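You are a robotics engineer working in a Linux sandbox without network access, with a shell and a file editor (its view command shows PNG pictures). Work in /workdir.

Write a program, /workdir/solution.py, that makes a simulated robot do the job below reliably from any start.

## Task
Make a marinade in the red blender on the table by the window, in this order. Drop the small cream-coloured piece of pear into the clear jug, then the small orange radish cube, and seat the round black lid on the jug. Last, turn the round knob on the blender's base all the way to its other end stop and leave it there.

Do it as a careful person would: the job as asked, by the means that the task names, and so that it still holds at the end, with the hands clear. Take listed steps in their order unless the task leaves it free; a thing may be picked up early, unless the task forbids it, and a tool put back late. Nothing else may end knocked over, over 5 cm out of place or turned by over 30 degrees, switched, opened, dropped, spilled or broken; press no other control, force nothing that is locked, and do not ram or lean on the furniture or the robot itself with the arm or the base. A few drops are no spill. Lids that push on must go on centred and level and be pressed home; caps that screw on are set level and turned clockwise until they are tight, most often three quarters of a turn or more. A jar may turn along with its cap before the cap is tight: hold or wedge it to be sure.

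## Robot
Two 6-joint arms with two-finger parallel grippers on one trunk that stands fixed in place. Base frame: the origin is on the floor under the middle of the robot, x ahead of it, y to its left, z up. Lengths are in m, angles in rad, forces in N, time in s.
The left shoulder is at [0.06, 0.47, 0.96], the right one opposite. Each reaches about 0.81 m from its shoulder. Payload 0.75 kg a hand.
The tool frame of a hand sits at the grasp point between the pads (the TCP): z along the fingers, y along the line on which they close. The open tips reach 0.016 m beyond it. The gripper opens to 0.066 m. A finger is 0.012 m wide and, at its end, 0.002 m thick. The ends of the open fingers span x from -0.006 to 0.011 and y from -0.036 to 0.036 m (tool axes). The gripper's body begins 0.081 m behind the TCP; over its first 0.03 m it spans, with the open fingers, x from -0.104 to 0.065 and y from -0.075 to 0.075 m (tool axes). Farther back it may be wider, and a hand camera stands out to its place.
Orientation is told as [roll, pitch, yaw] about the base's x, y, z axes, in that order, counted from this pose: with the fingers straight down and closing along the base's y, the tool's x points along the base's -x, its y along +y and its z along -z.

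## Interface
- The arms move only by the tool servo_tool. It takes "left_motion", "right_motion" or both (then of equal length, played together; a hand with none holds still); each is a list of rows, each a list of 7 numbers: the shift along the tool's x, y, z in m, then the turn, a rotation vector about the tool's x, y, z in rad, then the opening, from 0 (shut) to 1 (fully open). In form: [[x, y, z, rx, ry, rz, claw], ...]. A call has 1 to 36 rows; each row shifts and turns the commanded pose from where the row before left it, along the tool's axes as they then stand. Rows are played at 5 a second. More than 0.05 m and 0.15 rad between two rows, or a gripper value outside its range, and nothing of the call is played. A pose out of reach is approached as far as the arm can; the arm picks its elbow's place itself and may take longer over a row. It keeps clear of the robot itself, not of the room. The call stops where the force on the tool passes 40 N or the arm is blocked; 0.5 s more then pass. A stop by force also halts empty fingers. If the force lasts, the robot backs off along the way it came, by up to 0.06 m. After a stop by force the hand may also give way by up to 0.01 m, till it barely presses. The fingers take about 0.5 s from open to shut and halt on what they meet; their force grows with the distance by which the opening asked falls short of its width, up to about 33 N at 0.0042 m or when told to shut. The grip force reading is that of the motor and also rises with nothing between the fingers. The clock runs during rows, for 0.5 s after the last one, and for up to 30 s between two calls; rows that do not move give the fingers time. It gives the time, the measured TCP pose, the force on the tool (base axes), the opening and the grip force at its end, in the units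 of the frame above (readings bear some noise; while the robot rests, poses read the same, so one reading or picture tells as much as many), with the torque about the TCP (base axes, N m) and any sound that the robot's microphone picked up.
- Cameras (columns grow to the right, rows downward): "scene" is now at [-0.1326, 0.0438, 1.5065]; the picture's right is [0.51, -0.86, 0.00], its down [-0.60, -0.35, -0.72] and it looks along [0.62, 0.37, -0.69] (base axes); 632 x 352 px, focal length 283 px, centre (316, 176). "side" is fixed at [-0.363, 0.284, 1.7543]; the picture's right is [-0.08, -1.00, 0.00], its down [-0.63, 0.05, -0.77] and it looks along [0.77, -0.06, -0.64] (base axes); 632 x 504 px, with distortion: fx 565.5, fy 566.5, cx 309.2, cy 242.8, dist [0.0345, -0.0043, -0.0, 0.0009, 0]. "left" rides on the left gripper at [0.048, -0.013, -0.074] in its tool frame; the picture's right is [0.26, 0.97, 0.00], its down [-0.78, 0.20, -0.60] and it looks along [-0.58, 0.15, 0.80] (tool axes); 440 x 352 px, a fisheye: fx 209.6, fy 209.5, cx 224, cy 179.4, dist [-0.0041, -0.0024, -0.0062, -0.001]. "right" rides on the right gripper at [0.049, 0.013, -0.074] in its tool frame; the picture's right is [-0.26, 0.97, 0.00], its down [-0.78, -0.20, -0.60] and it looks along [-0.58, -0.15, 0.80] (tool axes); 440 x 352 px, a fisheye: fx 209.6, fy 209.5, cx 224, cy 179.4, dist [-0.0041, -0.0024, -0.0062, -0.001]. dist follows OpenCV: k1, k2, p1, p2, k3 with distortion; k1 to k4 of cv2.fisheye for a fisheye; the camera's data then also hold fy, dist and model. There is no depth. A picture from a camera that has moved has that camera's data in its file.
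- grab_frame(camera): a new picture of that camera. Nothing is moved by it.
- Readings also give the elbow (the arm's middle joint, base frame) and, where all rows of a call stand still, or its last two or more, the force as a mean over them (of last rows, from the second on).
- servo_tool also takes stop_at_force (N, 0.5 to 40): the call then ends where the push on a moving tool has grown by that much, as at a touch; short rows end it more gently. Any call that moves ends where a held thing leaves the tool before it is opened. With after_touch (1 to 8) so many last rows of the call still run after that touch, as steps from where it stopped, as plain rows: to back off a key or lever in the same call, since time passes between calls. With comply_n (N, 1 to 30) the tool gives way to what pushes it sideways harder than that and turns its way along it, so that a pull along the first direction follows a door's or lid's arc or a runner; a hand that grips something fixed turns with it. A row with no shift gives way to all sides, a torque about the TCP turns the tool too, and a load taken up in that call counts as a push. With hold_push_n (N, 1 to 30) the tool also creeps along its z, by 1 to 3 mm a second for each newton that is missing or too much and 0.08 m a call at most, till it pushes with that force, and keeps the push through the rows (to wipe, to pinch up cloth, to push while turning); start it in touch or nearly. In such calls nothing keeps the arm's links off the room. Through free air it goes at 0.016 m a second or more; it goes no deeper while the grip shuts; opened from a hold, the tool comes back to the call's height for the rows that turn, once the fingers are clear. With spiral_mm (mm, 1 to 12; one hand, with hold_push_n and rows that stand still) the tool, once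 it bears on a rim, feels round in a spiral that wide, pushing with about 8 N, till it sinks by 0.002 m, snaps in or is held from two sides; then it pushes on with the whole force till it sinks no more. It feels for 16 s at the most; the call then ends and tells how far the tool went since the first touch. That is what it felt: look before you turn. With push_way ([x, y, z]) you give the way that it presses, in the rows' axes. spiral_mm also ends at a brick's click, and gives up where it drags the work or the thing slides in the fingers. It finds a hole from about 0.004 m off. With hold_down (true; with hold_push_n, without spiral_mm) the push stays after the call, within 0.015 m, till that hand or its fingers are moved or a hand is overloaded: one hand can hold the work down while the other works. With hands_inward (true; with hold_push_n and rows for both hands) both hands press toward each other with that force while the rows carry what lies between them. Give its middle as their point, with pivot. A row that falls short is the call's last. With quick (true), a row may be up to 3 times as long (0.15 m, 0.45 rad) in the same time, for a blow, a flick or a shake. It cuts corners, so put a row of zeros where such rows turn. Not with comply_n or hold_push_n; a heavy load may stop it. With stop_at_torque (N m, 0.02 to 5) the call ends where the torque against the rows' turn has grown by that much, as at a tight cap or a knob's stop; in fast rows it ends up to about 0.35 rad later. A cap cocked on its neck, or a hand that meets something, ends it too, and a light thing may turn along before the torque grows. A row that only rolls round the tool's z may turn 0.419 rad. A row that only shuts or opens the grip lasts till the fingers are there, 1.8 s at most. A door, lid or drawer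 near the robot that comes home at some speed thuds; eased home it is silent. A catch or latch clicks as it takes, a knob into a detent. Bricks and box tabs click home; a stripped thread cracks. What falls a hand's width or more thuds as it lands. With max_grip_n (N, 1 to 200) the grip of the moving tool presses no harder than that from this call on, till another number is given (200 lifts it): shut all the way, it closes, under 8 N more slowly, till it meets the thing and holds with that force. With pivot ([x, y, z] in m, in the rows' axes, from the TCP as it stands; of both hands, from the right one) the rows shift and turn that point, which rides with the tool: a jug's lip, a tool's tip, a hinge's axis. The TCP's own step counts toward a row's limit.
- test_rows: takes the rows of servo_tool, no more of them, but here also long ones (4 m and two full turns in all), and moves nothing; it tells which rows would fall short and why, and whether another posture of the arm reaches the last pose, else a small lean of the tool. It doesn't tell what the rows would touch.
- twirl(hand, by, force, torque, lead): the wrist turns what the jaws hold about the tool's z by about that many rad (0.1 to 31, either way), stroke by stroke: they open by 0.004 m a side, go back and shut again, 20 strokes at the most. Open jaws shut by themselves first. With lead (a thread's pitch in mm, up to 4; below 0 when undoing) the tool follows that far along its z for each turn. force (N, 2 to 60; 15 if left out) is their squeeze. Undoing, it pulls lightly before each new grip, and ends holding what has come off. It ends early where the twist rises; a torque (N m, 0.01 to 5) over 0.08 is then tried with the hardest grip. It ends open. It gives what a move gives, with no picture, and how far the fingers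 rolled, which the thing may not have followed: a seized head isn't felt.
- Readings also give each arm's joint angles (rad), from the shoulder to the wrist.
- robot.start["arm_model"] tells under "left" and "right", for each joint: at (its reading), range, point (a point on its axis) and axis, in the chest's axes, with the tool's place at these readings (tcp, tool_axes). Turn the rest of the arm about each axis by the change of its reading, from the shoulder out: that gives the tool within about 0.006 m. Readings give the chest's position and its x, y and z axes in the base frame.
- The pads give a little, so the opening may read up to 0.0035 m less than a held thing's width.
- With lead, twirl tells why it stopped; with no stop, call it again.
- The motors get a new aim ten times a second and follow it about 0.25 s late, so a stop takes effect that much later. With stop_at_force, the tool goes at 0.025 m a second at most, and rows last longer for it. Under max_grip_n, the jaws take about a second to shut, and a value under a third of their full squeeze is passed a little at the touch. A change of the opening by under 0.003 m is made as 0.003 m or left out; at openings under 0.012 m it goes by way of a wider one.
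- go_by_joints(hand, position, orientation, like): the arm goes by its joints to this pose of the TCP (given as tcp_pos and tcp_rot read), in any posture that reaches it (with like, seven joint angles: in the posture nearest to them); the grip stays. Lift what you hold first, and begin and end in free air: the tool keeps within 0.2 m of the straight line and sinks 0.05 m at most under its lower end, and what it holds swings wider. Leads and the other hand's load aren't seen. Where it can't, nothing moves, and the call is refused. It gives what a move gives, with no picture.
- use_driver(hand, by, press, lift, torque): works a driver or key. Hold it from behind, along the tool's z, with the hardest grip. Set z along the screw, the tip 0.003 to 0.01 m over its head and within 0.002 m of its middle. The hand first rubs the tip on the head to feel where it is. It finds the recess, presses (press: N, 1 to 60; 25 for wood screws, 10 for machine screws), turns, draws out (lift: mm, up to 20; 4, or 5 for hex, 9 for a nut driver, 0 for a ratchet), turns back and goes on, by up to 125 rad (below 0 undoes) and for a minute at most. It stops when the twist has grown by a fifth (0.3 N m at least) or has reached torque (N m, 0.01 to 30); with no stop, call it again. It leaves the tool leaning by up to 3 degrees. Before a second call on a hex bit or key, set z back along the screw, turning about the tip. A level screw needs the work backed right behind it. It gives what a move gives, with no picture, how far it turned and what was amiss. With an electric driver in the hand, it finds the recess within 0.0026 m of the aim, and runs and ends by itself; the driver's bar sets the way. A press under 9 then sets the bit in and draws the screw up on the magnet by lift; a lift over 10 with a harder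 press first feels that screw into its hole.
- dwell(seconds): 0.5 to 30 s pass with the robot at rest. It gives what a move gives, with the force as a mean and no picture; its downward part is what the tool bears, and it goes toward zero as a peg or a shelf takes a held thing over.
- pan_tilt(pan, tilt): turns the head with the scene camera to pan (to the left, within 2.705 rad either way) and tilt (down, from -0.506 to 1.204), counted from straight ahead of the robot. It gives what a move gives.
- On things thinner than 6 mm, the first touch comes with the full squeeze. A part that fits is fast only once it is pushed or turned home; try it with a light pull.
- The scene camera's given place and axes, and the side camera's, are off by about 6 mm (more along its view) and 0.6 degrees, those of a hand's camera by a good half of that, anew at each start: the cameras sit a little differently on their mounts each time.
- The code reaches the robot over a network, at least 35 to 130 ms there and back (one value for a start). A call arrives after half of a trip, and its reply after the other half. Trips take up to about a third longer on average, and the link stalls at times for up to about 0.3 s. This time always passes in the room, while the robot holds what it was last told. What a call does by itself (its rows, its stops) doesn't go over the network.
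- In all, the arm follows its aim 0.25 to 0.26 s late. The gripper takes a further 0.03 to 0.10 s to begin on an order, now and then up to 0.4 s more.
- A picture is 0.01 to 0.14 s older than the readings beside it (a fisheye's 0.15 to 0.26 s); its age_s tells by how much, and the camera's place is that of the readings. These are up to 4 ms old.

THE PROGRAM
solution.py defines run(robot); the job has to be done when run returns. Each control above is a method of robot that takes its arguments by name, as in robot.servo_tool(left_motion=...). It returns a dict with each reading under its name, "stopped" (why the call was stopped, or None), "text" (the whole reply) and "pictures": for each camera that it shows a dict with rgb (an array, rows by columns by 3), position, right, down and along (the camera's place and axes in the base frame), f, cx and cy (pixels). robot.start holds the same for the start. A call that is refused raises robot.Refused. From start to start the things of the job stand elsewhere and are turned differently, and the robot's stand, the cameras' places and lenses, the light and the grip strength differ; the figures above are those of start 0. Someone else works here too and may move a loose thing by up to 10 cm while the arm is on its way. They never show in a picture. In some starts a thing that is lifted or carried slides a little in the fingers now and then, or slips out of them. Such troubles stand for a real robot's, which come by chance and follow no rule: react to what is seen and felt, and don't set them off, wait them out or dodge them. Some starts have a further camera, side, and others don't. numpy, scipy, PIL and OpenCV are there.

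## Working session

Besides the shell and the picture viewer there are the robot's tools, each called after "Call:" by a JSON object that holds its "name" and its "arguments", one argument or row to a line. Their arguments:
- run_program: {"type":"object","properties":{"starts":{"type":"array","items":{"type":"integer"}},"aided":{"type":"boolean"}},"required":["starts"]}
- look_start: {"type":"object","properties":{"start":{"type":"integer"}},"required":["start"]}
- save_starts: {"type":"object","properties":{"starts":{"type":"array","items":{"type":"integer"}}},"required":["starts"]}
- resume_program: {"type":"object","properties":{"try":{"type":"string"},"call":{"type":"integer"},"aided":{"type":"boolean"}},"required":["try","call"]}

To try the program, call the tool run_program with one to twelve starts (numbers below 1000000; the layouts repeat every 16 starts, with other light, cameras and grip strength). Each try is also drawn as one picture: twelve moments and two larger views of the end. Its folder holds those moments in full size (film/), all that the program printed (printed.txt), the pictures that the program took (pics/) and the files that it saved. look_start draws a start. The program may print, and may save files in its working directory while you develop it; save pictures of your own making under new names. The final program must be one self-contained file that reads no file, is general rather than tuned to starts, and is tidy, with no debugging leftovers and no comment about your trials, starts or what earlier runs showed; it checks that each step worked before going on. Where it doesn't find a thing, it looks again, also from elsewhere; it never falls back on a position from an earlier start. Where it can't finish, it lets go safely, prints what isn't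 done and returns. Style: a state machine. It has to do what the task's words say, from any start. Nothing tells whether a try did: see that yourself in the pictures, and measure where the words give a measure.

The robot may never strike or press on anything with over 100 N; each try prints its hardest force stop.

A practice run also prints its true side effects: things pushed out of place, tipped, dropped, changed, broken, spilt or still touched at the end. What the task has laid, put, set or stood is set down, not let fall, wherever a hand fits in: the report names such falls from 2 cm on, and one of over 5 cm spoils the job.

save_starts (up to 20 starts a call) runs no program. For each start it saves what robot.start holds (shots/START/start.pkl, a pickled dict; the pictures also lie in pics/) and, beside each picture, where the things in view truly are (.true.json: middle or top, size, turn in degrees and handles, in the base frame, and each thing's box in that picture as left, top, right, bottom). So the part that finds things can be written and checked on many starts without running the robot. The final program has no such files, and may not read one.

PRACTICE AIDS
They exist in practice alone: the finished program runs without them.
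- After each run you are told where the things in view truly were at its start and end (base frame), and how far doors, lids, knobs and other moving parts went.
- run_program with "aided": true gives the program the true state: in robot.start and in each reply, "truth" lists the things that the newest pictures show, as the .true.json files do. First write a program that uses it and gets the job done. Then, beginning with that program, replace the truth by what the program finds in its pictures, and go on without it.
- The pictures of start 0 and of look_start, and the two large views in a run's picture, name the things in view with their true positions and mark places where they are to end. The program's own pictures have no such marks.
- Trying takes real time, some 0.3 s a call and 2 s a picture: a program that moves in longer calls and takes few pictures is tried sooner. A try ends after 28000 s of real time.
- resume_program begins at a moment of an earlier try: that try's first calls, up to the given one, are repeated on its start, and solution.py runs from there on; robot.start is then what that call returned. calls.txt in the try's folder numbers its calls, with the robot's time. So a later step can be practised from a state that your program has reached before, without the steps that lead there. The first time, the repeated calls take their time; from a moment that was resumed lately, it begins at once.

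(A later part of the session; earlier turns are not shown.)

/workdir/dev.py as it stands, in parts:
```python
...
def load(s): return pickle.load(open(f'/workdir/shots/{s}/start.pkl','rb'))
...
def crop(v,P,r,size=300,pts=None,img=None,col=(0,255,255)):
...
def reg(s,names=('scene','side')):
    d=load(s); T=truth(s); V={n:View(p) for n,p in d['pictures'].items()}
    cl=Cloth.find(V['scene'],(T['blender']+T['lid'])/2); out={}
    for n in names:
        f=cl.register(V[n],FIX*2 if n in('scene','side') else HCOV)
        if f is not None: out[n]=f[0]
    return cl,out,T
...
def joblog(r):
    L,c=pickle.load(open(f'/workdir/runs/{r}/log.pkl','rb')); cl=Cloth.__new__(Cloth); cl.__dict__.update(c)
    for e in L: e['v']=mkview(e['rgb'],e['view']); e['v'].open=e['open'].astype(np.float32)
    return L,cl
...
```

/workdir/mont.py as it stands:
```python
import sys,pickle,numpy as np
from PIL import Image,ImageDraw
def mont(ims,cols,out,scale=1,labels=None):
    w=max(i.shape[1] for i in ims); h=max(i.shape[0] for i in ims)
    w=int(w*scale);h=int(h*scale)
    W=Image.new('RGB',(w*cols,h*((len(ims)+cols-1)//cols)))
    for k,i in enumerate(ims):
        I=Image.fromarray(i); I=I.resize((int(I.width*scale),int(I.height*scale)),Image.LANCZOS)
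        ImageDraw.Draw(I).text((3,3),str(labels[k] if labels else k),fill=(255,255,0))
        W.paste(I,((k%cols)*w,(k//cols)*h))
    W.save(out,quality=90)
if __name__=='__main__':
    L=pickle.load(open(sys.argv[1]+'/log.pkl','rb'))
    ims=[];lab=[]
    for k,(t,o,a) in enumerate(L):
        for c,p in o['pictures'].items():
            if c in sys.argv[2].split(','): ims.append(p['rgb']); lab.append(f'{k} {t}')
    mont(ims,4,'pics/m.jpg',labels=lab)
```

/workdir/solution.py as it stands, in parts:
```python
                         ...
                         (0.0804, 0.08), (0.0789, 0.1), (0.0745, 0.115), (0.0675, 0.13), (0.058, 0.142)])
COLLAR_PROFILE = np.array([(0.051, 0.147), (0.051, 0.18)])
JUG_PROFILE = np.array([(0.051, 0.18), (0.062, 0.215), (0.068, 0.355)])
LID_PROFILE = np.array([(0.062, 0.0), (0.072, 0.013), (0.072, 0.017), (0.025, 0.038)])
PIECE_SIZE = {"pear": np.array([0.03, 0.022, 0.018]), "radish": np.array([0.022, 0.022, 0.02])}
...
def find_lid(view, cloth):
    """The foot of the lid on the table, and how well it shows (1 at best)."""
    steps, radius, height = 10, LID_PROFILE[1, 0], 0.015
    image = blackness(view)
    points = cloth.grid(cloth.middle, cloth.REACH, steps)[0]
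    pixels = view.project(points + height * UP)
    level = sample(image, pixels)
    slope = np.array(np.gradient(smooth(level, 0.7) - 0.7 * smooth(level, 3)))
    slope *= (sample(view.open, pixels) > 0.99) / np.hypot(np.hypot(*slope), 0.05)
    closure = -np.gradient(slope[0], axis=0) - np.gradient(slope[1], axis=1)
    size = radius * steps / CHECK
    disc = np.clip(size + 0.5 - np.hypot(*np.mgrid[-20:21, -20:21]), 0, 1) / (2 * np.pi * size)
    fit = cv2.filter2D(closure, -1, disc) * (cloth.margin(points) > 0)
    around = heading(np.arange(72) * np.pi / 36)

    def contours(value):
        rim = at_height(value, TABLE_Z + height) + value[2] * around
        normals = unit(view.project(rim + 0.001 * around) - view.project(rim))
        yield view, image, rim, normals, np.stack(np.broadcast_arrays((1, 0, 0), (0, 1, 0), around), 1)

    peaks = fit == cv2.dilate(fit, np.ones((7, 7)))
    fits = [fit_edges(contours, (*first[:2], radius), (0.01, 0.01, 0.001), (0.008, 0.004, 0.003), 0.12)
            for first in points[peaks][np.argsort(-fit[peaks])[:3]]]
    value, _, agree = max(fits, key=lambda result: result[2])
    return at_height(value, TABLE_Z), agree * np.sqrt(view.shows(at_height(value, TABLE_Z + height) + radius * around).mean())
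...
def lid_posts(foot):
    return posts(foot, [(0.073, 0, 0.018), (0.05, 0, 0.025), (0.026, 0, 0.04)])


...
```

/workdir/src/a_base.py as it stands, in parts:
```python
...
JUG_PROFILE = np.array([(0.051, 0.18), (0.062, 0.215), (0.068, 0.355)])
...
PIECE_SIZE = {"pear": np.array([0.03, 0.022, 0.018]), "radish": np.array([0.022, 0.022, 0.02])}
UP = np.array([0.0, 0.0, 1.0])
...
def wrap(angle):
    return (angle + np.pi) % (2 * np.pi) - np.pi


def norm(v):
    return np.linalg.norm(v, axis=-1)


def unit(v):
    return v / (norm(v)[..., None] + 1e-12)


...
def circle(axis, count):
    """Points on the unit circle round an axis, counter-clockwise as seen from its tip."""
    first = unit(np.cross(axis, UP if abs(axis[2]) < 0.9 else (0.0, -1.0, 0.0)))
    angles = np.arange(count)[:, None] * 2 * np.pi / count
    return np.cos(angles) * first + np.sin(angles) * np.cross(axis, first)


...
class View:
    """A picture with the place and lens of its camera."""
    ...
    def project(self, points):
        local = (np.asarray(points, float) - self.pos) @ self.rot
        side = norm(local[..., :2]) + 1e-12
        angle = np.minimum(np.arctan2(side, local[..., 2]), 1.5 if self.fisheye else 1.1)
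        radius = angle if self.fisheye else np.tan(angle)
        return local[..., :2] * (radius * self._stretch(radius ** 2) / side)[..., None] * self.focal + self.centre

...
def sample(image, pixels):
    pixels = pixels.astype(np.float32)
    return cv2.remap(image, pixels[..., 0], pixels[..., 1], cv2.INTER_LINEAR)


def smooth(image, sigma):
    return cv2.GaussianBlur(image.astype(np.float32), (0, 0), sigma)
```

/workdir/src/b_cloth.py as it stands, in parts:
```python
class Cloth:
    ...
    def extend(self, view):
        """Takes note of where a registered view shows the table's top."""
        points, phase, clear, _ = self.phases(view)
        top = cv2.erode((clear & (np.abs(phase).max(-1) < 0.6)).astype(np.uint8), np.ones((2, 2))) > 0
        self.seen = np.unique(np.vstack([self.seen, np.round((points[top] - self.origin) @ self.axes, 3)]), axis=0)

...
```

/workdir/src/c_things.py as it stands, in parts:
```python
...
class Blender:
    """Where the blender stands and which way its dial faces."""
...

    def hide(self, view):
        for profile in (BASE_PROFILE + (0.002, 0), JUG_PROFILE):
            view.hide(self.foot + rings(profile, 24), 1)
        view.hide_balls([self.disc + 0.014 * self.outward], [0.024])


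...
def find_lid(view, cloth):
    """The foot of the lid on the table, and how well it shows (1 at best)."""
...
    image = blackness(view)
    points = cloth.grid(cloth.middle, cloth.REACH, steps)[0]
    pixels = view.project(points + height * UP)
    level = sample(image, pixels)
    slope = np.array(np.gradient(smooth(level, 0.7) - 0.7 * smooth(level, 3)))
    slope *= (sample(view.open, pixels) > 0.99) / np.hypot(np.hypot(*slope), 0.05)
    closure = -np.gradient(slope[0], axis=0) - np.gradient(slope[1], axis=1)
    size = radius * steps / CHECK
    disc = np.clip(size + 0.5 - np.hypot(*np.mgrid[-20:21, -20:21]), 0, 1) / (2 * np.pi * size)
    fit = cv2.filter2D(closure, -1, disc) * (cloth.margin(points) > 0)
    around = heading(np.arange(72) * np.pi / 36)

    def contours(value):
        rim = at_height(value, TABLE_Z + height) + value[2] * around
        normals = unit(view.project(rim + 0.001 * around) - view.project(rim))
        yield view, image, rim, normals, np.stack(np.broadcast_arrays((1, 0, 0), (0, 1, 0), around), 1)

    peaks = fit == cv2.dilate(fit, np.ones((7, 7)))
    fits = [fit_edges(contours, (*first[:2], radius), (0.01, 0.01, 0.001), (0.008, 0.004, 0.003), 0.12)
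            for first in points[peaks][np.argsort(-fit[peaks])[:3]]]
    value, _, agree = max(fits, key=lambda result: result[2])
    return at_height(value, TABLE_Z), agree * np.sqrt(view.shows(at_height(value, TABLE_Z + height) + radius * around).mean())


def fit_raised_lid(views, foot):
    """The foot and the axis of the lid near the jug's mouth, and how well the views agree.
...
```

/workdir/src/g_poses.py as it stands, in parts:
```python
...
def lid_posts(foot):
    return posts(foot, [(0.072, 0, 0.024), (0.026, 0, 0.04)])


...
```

View /workdir/pics/m.jpg

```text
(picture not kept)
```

```bash
cd /workdir
python3 - <<'E'
p='src/a_base.py'; s=open(p).read()
s=s.replace("LID_PROFILE = np.array([(0.062, 0.0), (0.072, 0.013), (0.072, 0.017), (0.025, 0.038)])","LID_PROFILE = np.array([(0.062, 0.0), (0.072, 0.012), (0.072, 0.0235), (0.025, 0.039)])")
s=s.replace("COLLAR_PROFILE = np.array([(0.051, 0.147), (0.051, 0.18)])\n","")
open(p,'w').write(s)
p='src/g_poses.py'; s=open(p).read()
s=s.replace("[(0.073, 0, 0.018), (0.05, 0, 0.025), (0.026, 0, 0.04)]","[(0.072, 0, 0.024), (0.026, 0, 0.04)]")
open(p,'w').write(s)
p='src/c_things.py'; s=open(p).read()
s=s.replace("steps, radius, height = 10, LID_PROFILE[1, 0], 0.015","steps, radius, height = 10, LID_PROFILE[1, 0], 0.018")
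open(p,'w').write(s)
E
cat > t_j.py <<'E'
from dev import *
D=[]
for s,k,V,f,est in pickle.load(open('lidviews.pkl','rb')):
    W=[]
    for d in V: v=View.__new__(View); v.__dict__.update(d); W.append(v)
    D.append((s,k,W,f,est))
rng=np.random.default_rng(0); E=[]
for s,k,V,f0,est in D:
    f,a,ag=fit_raised_lid(V,f0)
    dev=sorted(norm(fit_raised_lid(V,f0+0.009*unit(rng.normal(size=3)))[0]-f)*1000 for _ in range(12))
    E.append([*(f-f0)*1000,*np.degrees(a[:2])])
    print(s,k,((f-f0)*1000).round(1),np.degrees(a[:2]).round(1),'%.2f'%ag,np.round(dev[-4:],1),'scene only',((fit_raised_lid(V[1:],f0)[0]-f0)*1000).round(1))
print(np.mean(E,0).round(1),np.std(E,0).round(1))
E
python3 t_j.py
```

```text
2 0 [0.4 0.4 0.1] [ 0.7 -1. ] 0.78 [0.5 0.5 0.6 0.7] scene only [2.9 2.6 1.6]
2 -1 [-0.3 -0.3  0.6] [-0.3 -0.4] 0.76 [0.2 0.2 0.2 0.2] scene only [ 1.5  0.1 -0. ]
0 0 [ 0.2 -0.5  0.6] [ 0.3 -0.3] 0.71 [0.3 0.4 0.5 0.6] scene only [ 4.6  0.1 -1.4]
0 -1 [1.  0.2 0.1] [-0.5 -0.4] 0.72 [0.3 0.4 0.4 0.4] scene only [ 1.9  0.4 -0.2]
1 0 [0.8 0.4 0.2] [ 0.3 -0.6] 0.74 [0.2 0.2 0.4 0.4] scene only [ 2.7  0.8 -0.1]
1 -1 [-1.1  0.4  2. ] [-0.1 -1.6] 0.78 [1.2 1.3 1.3 1.5] scene only [2.9 0.3 0.4]
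3 0 [-1.6  0.4  1.6] [ 0.  -1.2] 0.71 [0.4 0.5 0.6 0.6] scene only [ 1.8  0.2 -1.3]
3 -1 [-1.7 -1.3  1.9] [-0.8 -0.4] 0.73 [0.3 0.4 0.4 0.5] scene only [-0.6 -1.4  0.2]
4 0 [0.  0.2 1.6] [ 0.2 -0.6] 0.71 [0.3 0.3 0.3 0.4] scene only [ 4.6  0.6 -2. ]
4 -1 [0.1 0.1 1.1] [-0.2 -0.3] 0.77 [0.3 0.3 0.4 0.4] scene only [ 2.1  0.6 -0.8]
5 0 [ 1.1 -0.5  0.6] [-1.   0.4] 0.65 [0.2 0.2 0.3 0.3] scene only [-0.5 -0.6  2.1]
5 -1 [0.6 0.  0.3] [-0.  -0.4] 0.70 [0.2 0.3 0.3 0.4] scene only [-1.5 -0.3  2.1]
7 0 [ 2.6 -0.2 -0.5] [ 0.8 -0.8] 0.55 [0.8 0.8 0.9 1.5] scene only [ 1.6 -0.   0.2]
7 -1 [ 1.5 -0.7  1.1] [-0.5 -0.7] 0.64 [1.  1.1 1.2 1.2] scene only [ 4.  -0.6 -0.8]
8 0 [0.6 0.3 1.6] [-0.7 -0.5] 0.73 [0.9 1.1 1.2 1.4] scene only [ 4.4  1.4 -1.1]
8 -1 [-1.7 -0.3  1.1] [-0.4 -0.3] 0.65 [0.3 0.4 0.4 0.5] scene only [-2.7 -0.4  1.4]
[ 0.2 -0.1  0.9 -0.1 -0.6] [1.2 0.5 0.7 0.5 0.4]
```

```bash
cd /workdir && sed -i 's/(0.072, 0.0235), (0.025, 0.039)/(0.072, 0.024), (0.025, 0.039)/' src/a_base.py && cat > t_k.py <<'E'
from dev import *
ims=[];lab=[]
for r in sys.argv[1:]:
    L,cl=joblog(r)
    for e in L:
        if e['tag']=='scene drop_piece':
            f=e['blender'][0]; ims.append(crop(e['v'],f+0.2*UP,0.08,400,pts=f+0.187*UP+0.045*circle(UP,24))); lab.append('%s t%.0f'%(r,e['time']))
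mont(ims,4,'pics/m.jpg',labels=lab)
E
python3 t_k.py 010_start0; cat fake.py
```

```text
# kinematic stand-in for the robot, for planner tests
import sys; from dev import *
import types
class Fake:
    class Refused(Exception): pass
    def __init__(s,n):
        s.start=load(n); s.start['truth']=list({t['name']:t for f in glob.glob(f'/workdir/shots/{n%16}/pics/*.true.json') for t in json.load(open(f))['things']}.values())
        s.o=dict(s.start); s.q={}; s.t=0
        for h in ('left','right'):
            m=-1 if h=='left' else 1; s.q[h]=np.array(s.o[h+'_joint angles'])[[0,1,3,4,5,6]]*(m,1,1,m,1,m)
    def out(s):
        for h,q in s.q.items():
            m=-1 if h=='left' else 1; p,R=forward(h,q)[:2]; a=q*(m,1,1,m,1,m)
            s.o[h+'_tcp_pos']=list(p); s.o[h+'_tcp_rot']=list(Rotation.from_matrix(R@FINGERS_DOWN).as_euler('xyz')); s.o[h+'_joint angles']=[a[0],a[1],0,*a[2:]]
        s.o['time']=round(s.t,1); return dict(s.o)
    def go_by_joints(s,**k): return s.out()
    def servo_tool(s,**k):
        for h in s.q:
            for r in k.get(h+'_motion',[]):
                p,R=forward(h,s.q[h])[:2]; s.q[h]=posture_near(h,p+R@r[:3],R@turn(r[3:6]),s.q[h]); s.t+=0.2
        return s.out()
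    def grab_frame(s,camera):
        p=dict(s.start['pictures'][camera]); p['rgb']=p['rgb']*0; return dict(pictures={camera:p})
if __name__=='__main__':
    import os; os.chdir('/tmp')
    ns={}; exec(open('/workdir/solution.py').read(),ns)
    for n in map(int,sys.argv[1:]): print('== start',n); ns['run'](Fake(n))
```

View /workdir/pics/m.jpg

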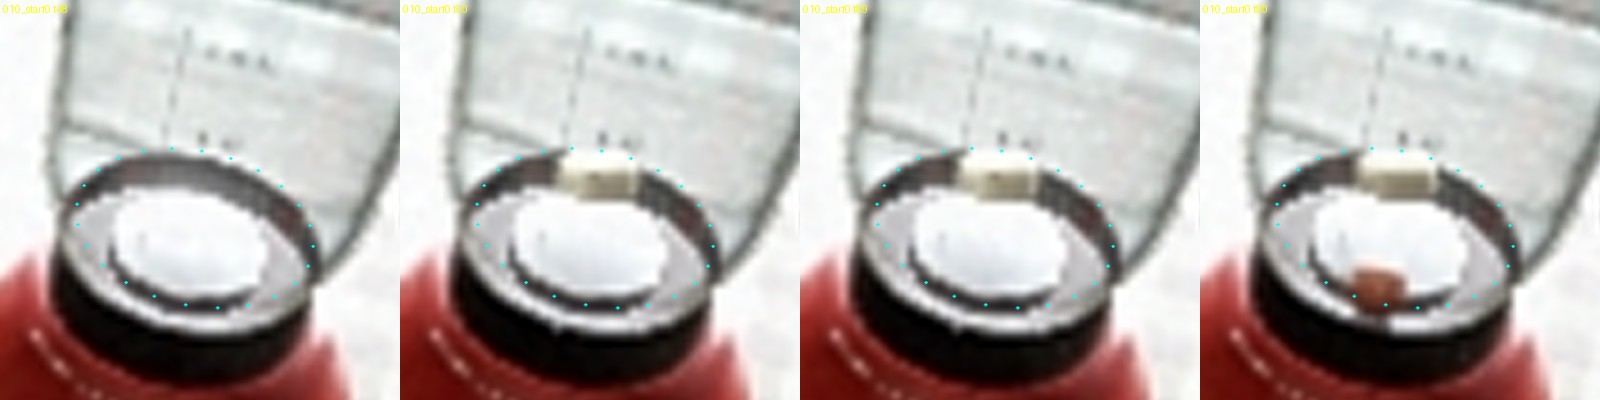

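```bash
cd /workdir
cat > t_l.py <<'E'
from dev import *
for s in range(16):
    N={}
    for f in glob.glob(f'shots/{s}/pics/*.true.json')+glob.glob(f'shots/{s+16}/pics/*.true.json'):
        for t in json.load(open(f))['things']: N[t['name']]=t
    for r in glob.glob(f'runs/01[0-5]_start{s}'):
        try:
            for e in pickle.load(open(r+'/log.pkl','rb'))[0]:
                for t in e['truth'] or []: N.setdefault(t['name'],t)
        except Exception as ex: pass
    cl,V,T=reg(s,('scene',)); cl.extend(V['scene']); lo,hi=np.percentile(cl.seen,[0.5,99.5],axis=0)
    b=(T['blender']-cl.origin)@cl.axes; rel=lambda p:((np.array(p)-T['blender'])@cl.axes).round(2)
    print(s,'ang %.0f face %.0f'%(np.degrees(cl.angle),np.degrees(wrap(T['facing']-np.pi))),'lo',(lo-b).round(2),'hi',(hi-b).round(2),'lid',rel(T['lid']),'pear',rel(T['pear']),'rad',rel(T['radish']),{n[-12:]:rel(t['centre']).tolist() for n,t in N.items() if n in('tissue box','cloth napkin') or 'bell' in n})
E
python3 t_l.py; python3 - <<'E'
import pickle
for e in pickle.load(open('/workdir/runs/015_start1/log.pkl','rb'))[0]+pickle.load(open('/workdir/runs/012_start0/log.pkl','rb'))[0]:
    for t in e['truth'] or []:
        if 'tissue' in t['name'] or 'bell' in t['name']: print(t['name'],t['centre'],t.get('size'),t.get('foot_top_z'))
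E
```

```text
0 ang 6 face 5 lo [-0.24 -0.17] hi [0.23 0.65] lid [-0.13  0.2 ] pear [-0.22 -0.  ] rad [-0.15 -0.02] {'cloth napkin': [0.3, 0.01], 'tissue box': [0.3, 0.39]}
1 ang -4 face -5 lo [-0.3  -0.19] hi [0.16 0.66] lid [-0.05  0.28] pear [-0.22  0.1 ] rad [-0.23 -0.09] {'tissue box': [0.24, 0.36], 'cloth napkin': [0.24, -0.02], ' bell button': [0.31, 0.56]}
2 ang -3 face -3 lo [-0.24 -0.22] hi [0.34 0.61] lid [-0.04  0.2 ] pear [-0.23  0.06] rad [-0.16 -0.04] {'tissue box': [0.3, 0.33], 'cloth napkin': [0.3, -0.05]}
3 ang -0 face -1 lo [-0.16 -0.19] hi [0.31 0.64] lid [-0.09  0.25] pear [-0.13  0.04] rad [-0.12 -0.15] {}
4 ang -6 face -7 lo [-0.16 -0.19] hi [0.45 0.64] lid [-0.08  0.24] pear [-0.15  0.03] rad [-0.13 -0.01] {}
5 ang 6 face 7 lo [-0.18 -0.21] hi [0.4  0.63] lid [-0.12  0.23] pear [-0.16  0.02] rad [-0.19 -0.13] {}
6 ang 42 face -47 lo [-0.2  -0.33] hi [0.66 0.19] lid [0.23 0.16] pear [-0.02  0.17] rad [0.05 0.15] {}
7 ang -0 face 0 lo [-0.31 -0.2 ] hi [0.23 0.66] lid [-0.25  0.2 ] pear [-0.29 -0.02] rad [-0.23 -0.14] {'cloth napkin': [0.23, -0.02]}
8 ang 7 face 7 lo [-0.25 -0.23] hi [0.36 0.6 ] lid [-0.07  0.31] pear [-0.25  0.08] rad [-0.19 -0.18] {'tissue box': [0.3, 0.33], ' bell button': [0.3, 0.56], 'le call bell': [0.3, 0.56], 'cloth napkin': [0.3, -0.05]}
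9 ang 5 face 6 lo [-0.24 -0.24] hi [0.23 0.59] lid [-0.22  0.21] pear [-0.21 -0.01] rad [-0.2 -0.2] {}
10 ang -2 face -2 lo [-0.26 -0.19] hi [0.19 0.66] lid [-0.19  0.2 ] pear [-0.19 -0.12] rad [-0.15  0.07] {}
11 ang -3 face -2 lo [-0.27 -0.19] hi [0.27 0.65] lid [-0.11  0.33] pear [-0.22 -0.07] rad [-0.18 -0.2 ] {}
12 ang 5 face 6 lo [-0.15 -0.22] hi [0.43 0.58] lid [-0.12  0.31] pear [-0.17  0.02] rad [-0.15 -0.09] {}
13 ang -0 face -1 lo [-0.15 -0.19] hi [0.28 0.64] lid [-0.07  0.27] pear [-0.12  0.05] rad [-0.13 -0.13] {}
14 ang 1 face 2 lo [-0.15 -0.21] hi [0.46 0.65] lid [0.01 0.22] pear [-0.18 -0.07] rad [-0.11 -0.1 ] {}
15 ang -4 face -95 lo [-0.2  -0.32] hi [0.66 0.29] lid [0.24 0.16] pear [-0.    0.25] rad [-0.09  0.26] {}
standing tissue [0.833, 0.352, 0.9] [0.125, 0.038, 0.14] [0.83, 0.97]
bamboo tissue box cover [0.844, 0.369, 0.879] [0.2, 0.125, 0.008] [0.875, 0.883]
tissue box [0.844, 0.369, 0.812] [0.2, 0.125, 0.125] [0.75, 0.875]
standing tissue [0.833, 0.352, 0.9] [0.125, 0.038, 0.14] [0.83, 0.97]
bamboo tissue box cover [0.844, 0.369, 0.879] [0.2, 0.125, 0.008] [0.875, 0.883]
tissue box [0.844, 0.369, 0.812] [0.2, 0.125, 0.125] [0.75, 0.875]
standing tissue [0.833, 0.352, 0.9] [0.125, 0.038, 0.14] [0.83, 0.97]
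bamboo tissue box cover [0.844, 0.369, 0.879] [0.2, 0.125, 0.008] [0.875, 0.883]
tissue box [0.844, 0.369, 0.812] [0.2, 0.125, 0.125] [0.75, 0.875]
standing tissue [0.833, 0.352, 0.9] [0.125, 0.038, 0.14] [0.83, 0.97]
bamboo tissue box cover [0.844, 0.369, 0.879] [0.2, 0.125, 0.008] [0.875, 0.883]
tissue box [0.844, 0.369, 0.812] [0.2, 0.125, 0.125] [0.75, 0.875]
standing tissue [0.833, 0.352, 0.9] [0.125, 0.038, 0.14] [0.83, 0.97]
bamboo tissue box cover [0.844, 0.369, 0.879] [0.2, 0.125, 0.008] [0.875, 0.883]
tissue box [0.844, 0.369, 0.812] [0.2, 0.125, 0.125] [0.75, 0.875]
window table call bell button [0.922, 0.563, 0.771] None None
standing tissue [0.833, 0.352, 0.9] [0.125, 0.038, 0.14] [0.83, 0.97]
bamboo tissue box cover [0.844, 0.369, 0.879] [0.2, 0.125, 0.008] [0.875, 0.883]
tissue box [0.844, 0.369, 0.812] [0.2, 0.125, 0.125] [0.75, 0.875]
standing tissue [0.833, 0.352, 0.9] [0.125, 0.038, 0.14] [0.83, 0.97]
bamboo tissue box cover [0.844, 0.369, 0.879] [0.2, 0.125, 0.008] [0.875, 0.883]
tissue box [0.844, 0.369, 0.812] [0.2, 0.125, 0.125] [0.75, 0.875]
standing tissue [0.833, 0.352, 0.9] [0.125, 0.038, 0.14] [0.83, 0.97]
bamboo tissue box cover [0.844, 0.369, 0.879] [0.2, 0.125, 0.008] [0.875, 0.883]
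tissue box [0.844, 0.369, 0.812] [0.2, 0.125, 0.125] [0.75, 0.875]
standing tissue [0.833, 0.352, 0.9] [0.125, 0.038, 0.14] [0.83, 0.97]
bamboo tissue box cover [0.844, 0.369, 0.879] [0.2, 0.125, 0.008] [0.875, 0.883]
tissue box [0.844, 0.369, 0.812] [0.2, 0.125, 0.125] [0.75, 0.875]
standing tissue [0.761, 0.551, 0.9] [0.125, 0.038, 0.14] [0.83, 0.97]
bamboo tissue box cover [0.769, 0.569, 0.879] [0.2, 0.125, 0.008] [0.875, 0.883]
tissue box [0.769, 0.569, 0.812] [0.2, 0.125, 0.125] [0.75, 0.875]
standing tissue [0.761, 0.551, 0.9] [0.125, 0.038, 0.14] [0.83, 0.97]
tissue box [0.769, 0.569, 0.812] [0.2, 0.125, 0.125] [0.75, 0.875]
bamboo tissue box cover [0.769, 0.569, 0.879] [0.2, 0.125, 0.008] [0.875, 0.883]
standing tissue [0.761, 0.551, 0.9] [0.125, 0.038, 0.14] [0.83, 0.97]
bamboo tissue box cover [0.769, 0.569, 0.879] [0.2, 0.125, 0.008] [0.875, 0.883]
tissue box [0.769, 0.569, 0.812] [0.2, 0.125, 0.125] [0.75, 0.875]
standing tissue [0.761, 0.551, 0.9] [0.125, 0.038, 0.14] [0.83, 0.97]
tissue box [0.769, 0.569, 0.812] [0.2, 0.125, 0.125] [0.75, 0.875]
bamboo tissue box cover [0.769, 0.569, 0.879] [0.2, 0.125, 0.008] [0.875, 0.883]
standing tissue [0.761, 0.551, 0.9] [0.125, 0.038, 0.14] [0.83, 0.97]
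bamboo tissue box cover [0.769, 0.569, 0.879] [0.2, 0.125, 0.008] [0.875, 0.883]
tissue box [0.769, 0.569, 0.812] [0.2, 0.125, 0.125] [0.75, 0.875]
standing tissue [0.761, 0.551, 0.9] [0.125, 0.038, 0.14] [0.83, 0.97]
tissue box [0.769, 0.569, 0.812] [0.2, 0.125, 0.125] [0.75, 0.875]
bamboo tissue box cover [0.769, 0.569, 0.879] [0.2, 0.125, 0.008] [0.875, 0.883]
standing tissue [0.761, 0.551, 0.9] [0.125, 0.038, 0.14] [0.83, 0.97]
bamboo tissue box cover [0.769, 0.569, 0.879] [0.2, 0.125, 0.008] [0.875, 0.883]
tissue box [0.769, 0.569, 0.812] [0.2, 0.125, 0.125] [0.75, 0.875]
standing tissue [0.761, 0.551, 0.9] [0.125, 0.038, 0.14] [0.83, 0.97]
tissue box [0.769, 0.569, 0.812] [0.2, 0.125, 0.125] [0.75, 0.875]
bamboo tissue box cover [0.769, 0.569, 0.879] [0.2, 0.125, 0.008] [0.875, 0.883]
standing tissue [0.761, 0.551, 0.9] [0.125, 0.038, 0.14] [0.83, 0.97]
bamboo tissue box cover [0.769, 0.569, 0.879] [0.2, 0.125, 0.008] [0.875, 0.883]
tissue box [0.769, 0.569, 0.812] [0.2, 0.125, 0.125] [0.75, 0.875]
standing tissue [0.761, 0.551, 0.9] [0.125, 0.038, 0.14] [0.83, 0.97]
tissue box [0.769, 0.569, 0.812] [0.2, 0.125, 0.125] [0.75, 0.875]
bamboo tissue box cover [0.769, 0.569, 0.879] [0.2, 0.125, 0.008] [0.875, 0.883]
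standing tissue [0.761, 0.551, 0.9] [0.125, 0.038, 0.14] [0.83, 0.97]
bamboo tissue box cover [0.769, 0.569, 0.879] [0.2, 0.125, 0.008] [0.875, 0.883]
tissue box [0.769, 0.569, 0.812] [0.2, 0.125, 0.125] [0.75, 0.875]
standing tissue [0.761, 0.551, 0.9] [0.125, 0.038, 0.14] [0.83, 0.97]
tissue box [0.769, 0.569, 0.812] [0.2, 0.125, 0.125] [0.75, 0.875]
bamboo tissue box cover [0.769, 0.569, 0.879] [0.2, 0.125, 0.008] [0.875, 0.883]
standing tissue [0.761, 0.551, 0.9] [0.125, 0.038, 0.14] [0.83, 0.97]
bamboo tissue box cover [0.769, 0.569, 0.879] [0.2, 0.125, 0.008] [0.875, 0.883]
tissue box [0.769, 0.569, 0.812] [0.2, 0.125, 0.125] [0.75, 0.875]
standing tissue [0.761, 0.551, 0.9] [0.125, 0.038, 0.14] [0.83, 0.97]
tissue box [0.769, 0.569, 0.812] [0.2, 0.125, 0.125] [0.75, 0.875]
bamboo tissue box cover [0.769, 0.569, 0.879] [0.2, 0.125, 0.008] [0.875, 0.883]
standing tissue [0.761, 0.551, 0.9] [0.125, 0.038, 0.14] [0.83, 0.97]
bamboo tissue box cover [0.769, 0.569, 0.879] [0.2, 0.125, 0.008] [0.875, 0.883]
tissue box [0.769, 0.569, 0.812] [0.2, 0.125, 0.125] [0.75, 0.875]
standing tissue [0.761, 0.551, 0.9] [0.125, 0.038, 0.14] [0.83, 0.97]
tissue box [0.769, 0.569, 0.812] [0.2, 0.125, 0.125] [0.75, 0.875]
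bamboo tissue box cover [0.769, 0.569, 0.879] [0.2, 0.125, 0.008] [0.875, 0.883]
standing tissue [0.761, 0.551, 0.9] [0.125, 0.038, 0.14] [0.83, 0.97]
bamboo tissue box cover [0.769, 0.569, 0.879] [0.2, 0.125, 0.008] [0.875, 0.883]
tissue box [0.769, 0.569, 0.812] [0.2, 0.125, 0.125] [0.75, 0.875]
standing tissue [0.761, 0.551, 0.9] [0.125, 0.038, 0.14] [0.83, 0.97]
bamboo tissue box cover [0.769, 0.569, 0.879] [0.2, 0.125, 0.008] [0.875, 0.883]
tissue box [0.769, 0.569, 0.812] [0.2, 0.125, 0.125] [0.75, 0.875]
standing tissue [0.761, 0.551, 0.9] [0.125, 0.038, 0.14] [0.83, 0.97]
tissue box [0.769, 0.569, 0.812] [0.2, 0.125, 0.125] [0.75, 0.875]
bamboo tissue box cover [0.769, 0.569, 0.879] [0.2, 0.125, 0.008] [0.875, 0.883]
standing tissue [0.761, 0.551, 0.9] [0.125, 0.038, 0.14] [0.83, 0.97]
bamboo tissue box cover [0.769, 0.569, 0.879] [0.2, 0.125, 0.008] [0.875, 0.883]
tissue box [0.769, 0.569, 0.812] [0.2, 0.125, 0.125] [0.75, 0.875]
standing tissue [0.761, 0.551, 0.9] [0.125, 0.038, 0.14] [0.83, 0.97]
tissue box [0.769, 0.569, 0.812] [0.2, 0.125, 0.125] [0.75, 0.875]
bamboo tissue box cover [0.769, 0.569, 0.879] [0.2, 0.125, 0.008] [0.875, 0.883]
standing tissue [0.761, 0.551, 0.9] [0.125, 0.038, 0.14] [0.83, 0.97]
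bamboo tissue box cover [0.769, 0.569, 0.879] [0.2, 0.125, 0.008] [0.875, 0.883]
tissue box [0.769, 0.569, 0.812] [0.2, 0.125, 0.125] [0.75, 0.875]
standing tissue [0.761, 0.551, 0.9] [0.125, 0.038, 0.14] [0.83, 0.97]
tissue box [0.769, 0.569, 0.812] [0.2, 0.125, 0.125] [0.75, 0.875]
bamboo tissue box cover [0.769, 0.569, 0.879] [0.2, 0.125, 0.008] [0.875, 0.883]
standing tissue [0.761, 0.551, 0.9] [0.125, 0.038, 0.14] [0.83, 0.97]
bamboo tissue box cover [0.769, 0.569, 0.879] [0.2, 0.125, 0.008] [0.875, 0.883]
tissue box [0.769, 0.569, 0.812] [0.2, 0.125, 0.125] [0.75, 0.875]
```

```bash
cd /workdir && python3 - <<'E'
p='src/c_things.py'; s=open(p).read()
s=s.replace('''    def hide(self, view):
        for profile in (BASE''','''    def dial_angle(self, view):
        """How far the bar on the dial is turned clockwise from upright, and how clearly it shows (1 at best)."""
        right = unit(np.cross(UP, self.outward))
        across, along = np.mgrid[-24:25, -24:25] * 0.0006
        points = self.disc + 0.022 * self.outward + across[..., None] * right + along[..., None] * np.cross(self.outward, right)
        pixels = view.project(points)
        slope = np.gradient(smooth(sample(np.sqrt(view.rgb.mean(-1) + 10), pixels), 1.0))
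        slope = (slope[0] - 1j * slope[1]) * (sample(view.open, pixels) > 0.99) * (np.hypot(across, along) < 0.012)
        grain = np.sum(slope ** 2) / (np.sum(np.abs(slope) ** 2) + 1e-9)
        return (np.angle(grain) / 2 + 0.5) % np.pi - 0.5, np.abs(grain)

    def floor_warmth(self, view):
        """A map of how much redder than blue the floor of the jug looks; NaN where it is hidden."""
        across, along = np.mgrid[-10:11, -10:11] * 0.005
        pixels = view.project(self.foot + np.stack(np.broadcast_arrays(across, along, 0.187), -1))
        warmth = sample(smooth(view.rgb[..., 0] - view.rgb[..., 2], 1.3), pixels)
        return np.where((sample(view.open, pixels) > 0.99) & (np.hypot(across, along) < 0.046), warmth, np.nan)

    def hide(self, view):
        for profile in (BASE''')
open(p,'w').write(s)
E
cat > t_m.py <<'E'
from dev import *
ims=[];lab=[]
for r in sys.argv[1:] or ['014_start2']+['015_start%d'%s for s in (0,3,4,5,7,8)]:
    L,cl=joblog(r); out=[]
    for e in L:
        if 'dial' in e['tag'] and not e['tag'].startswith('scene'):
            t=[t for t in e['truth'] if 'dial' in t['name']]
            if not t: continue
            b=Blender(*e['blender']); a,c=b.dial_angle(e['v']); out.append('%.0f: %.0f (%.2f)'%(t[0]['now'],np.degrees(a),c))
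            ims.append(crop(e['v'],b.disc+0.022*b.outward,0.03,220,pts=b.disc+0.022*b.outward+0.012*circle(b.outward,16))); lab.append(out[-1])
    print(r,out)
mont(ims,8,'pics/m.jpg',labels=lab)
E
python3 t_m.py
```

```text
014_start2 ['0: -4 (0.56)', '60: 65 (0.69)', '120: 121 (0.81)', '120: 121 (0.66)']
015_start0 ['0: -3 (0.60)', '60: 56 (0.71)', '120: 121 (0.68)', '120: 120 (0.67)']
015_start3 ['0: -0 (0.77)', '60: 58 (0.71)', '120: 120 (0.85)', '120: 121 (0.91)']
015_start4 ['0: 0 (0.83)', '68: 66 (0.82)', '120: 121 (0.78)', '120: 118 (0.74)']
015_start5 ['0: 5 (0.66)', '69: 67 (0.62)', '120: 121 (0.77)', '120: 119 (0.76)']
015_start7 ['0: 0 (0.54)', '69: 69 (0.59)', '120: 121 (0.77)', '120: 123 (0.73)']
015_start8 ['0: -1 (0.78)', '69: 70 (0.79)', '120: 120 (0.82)', '120: 120 (0.78)']
```

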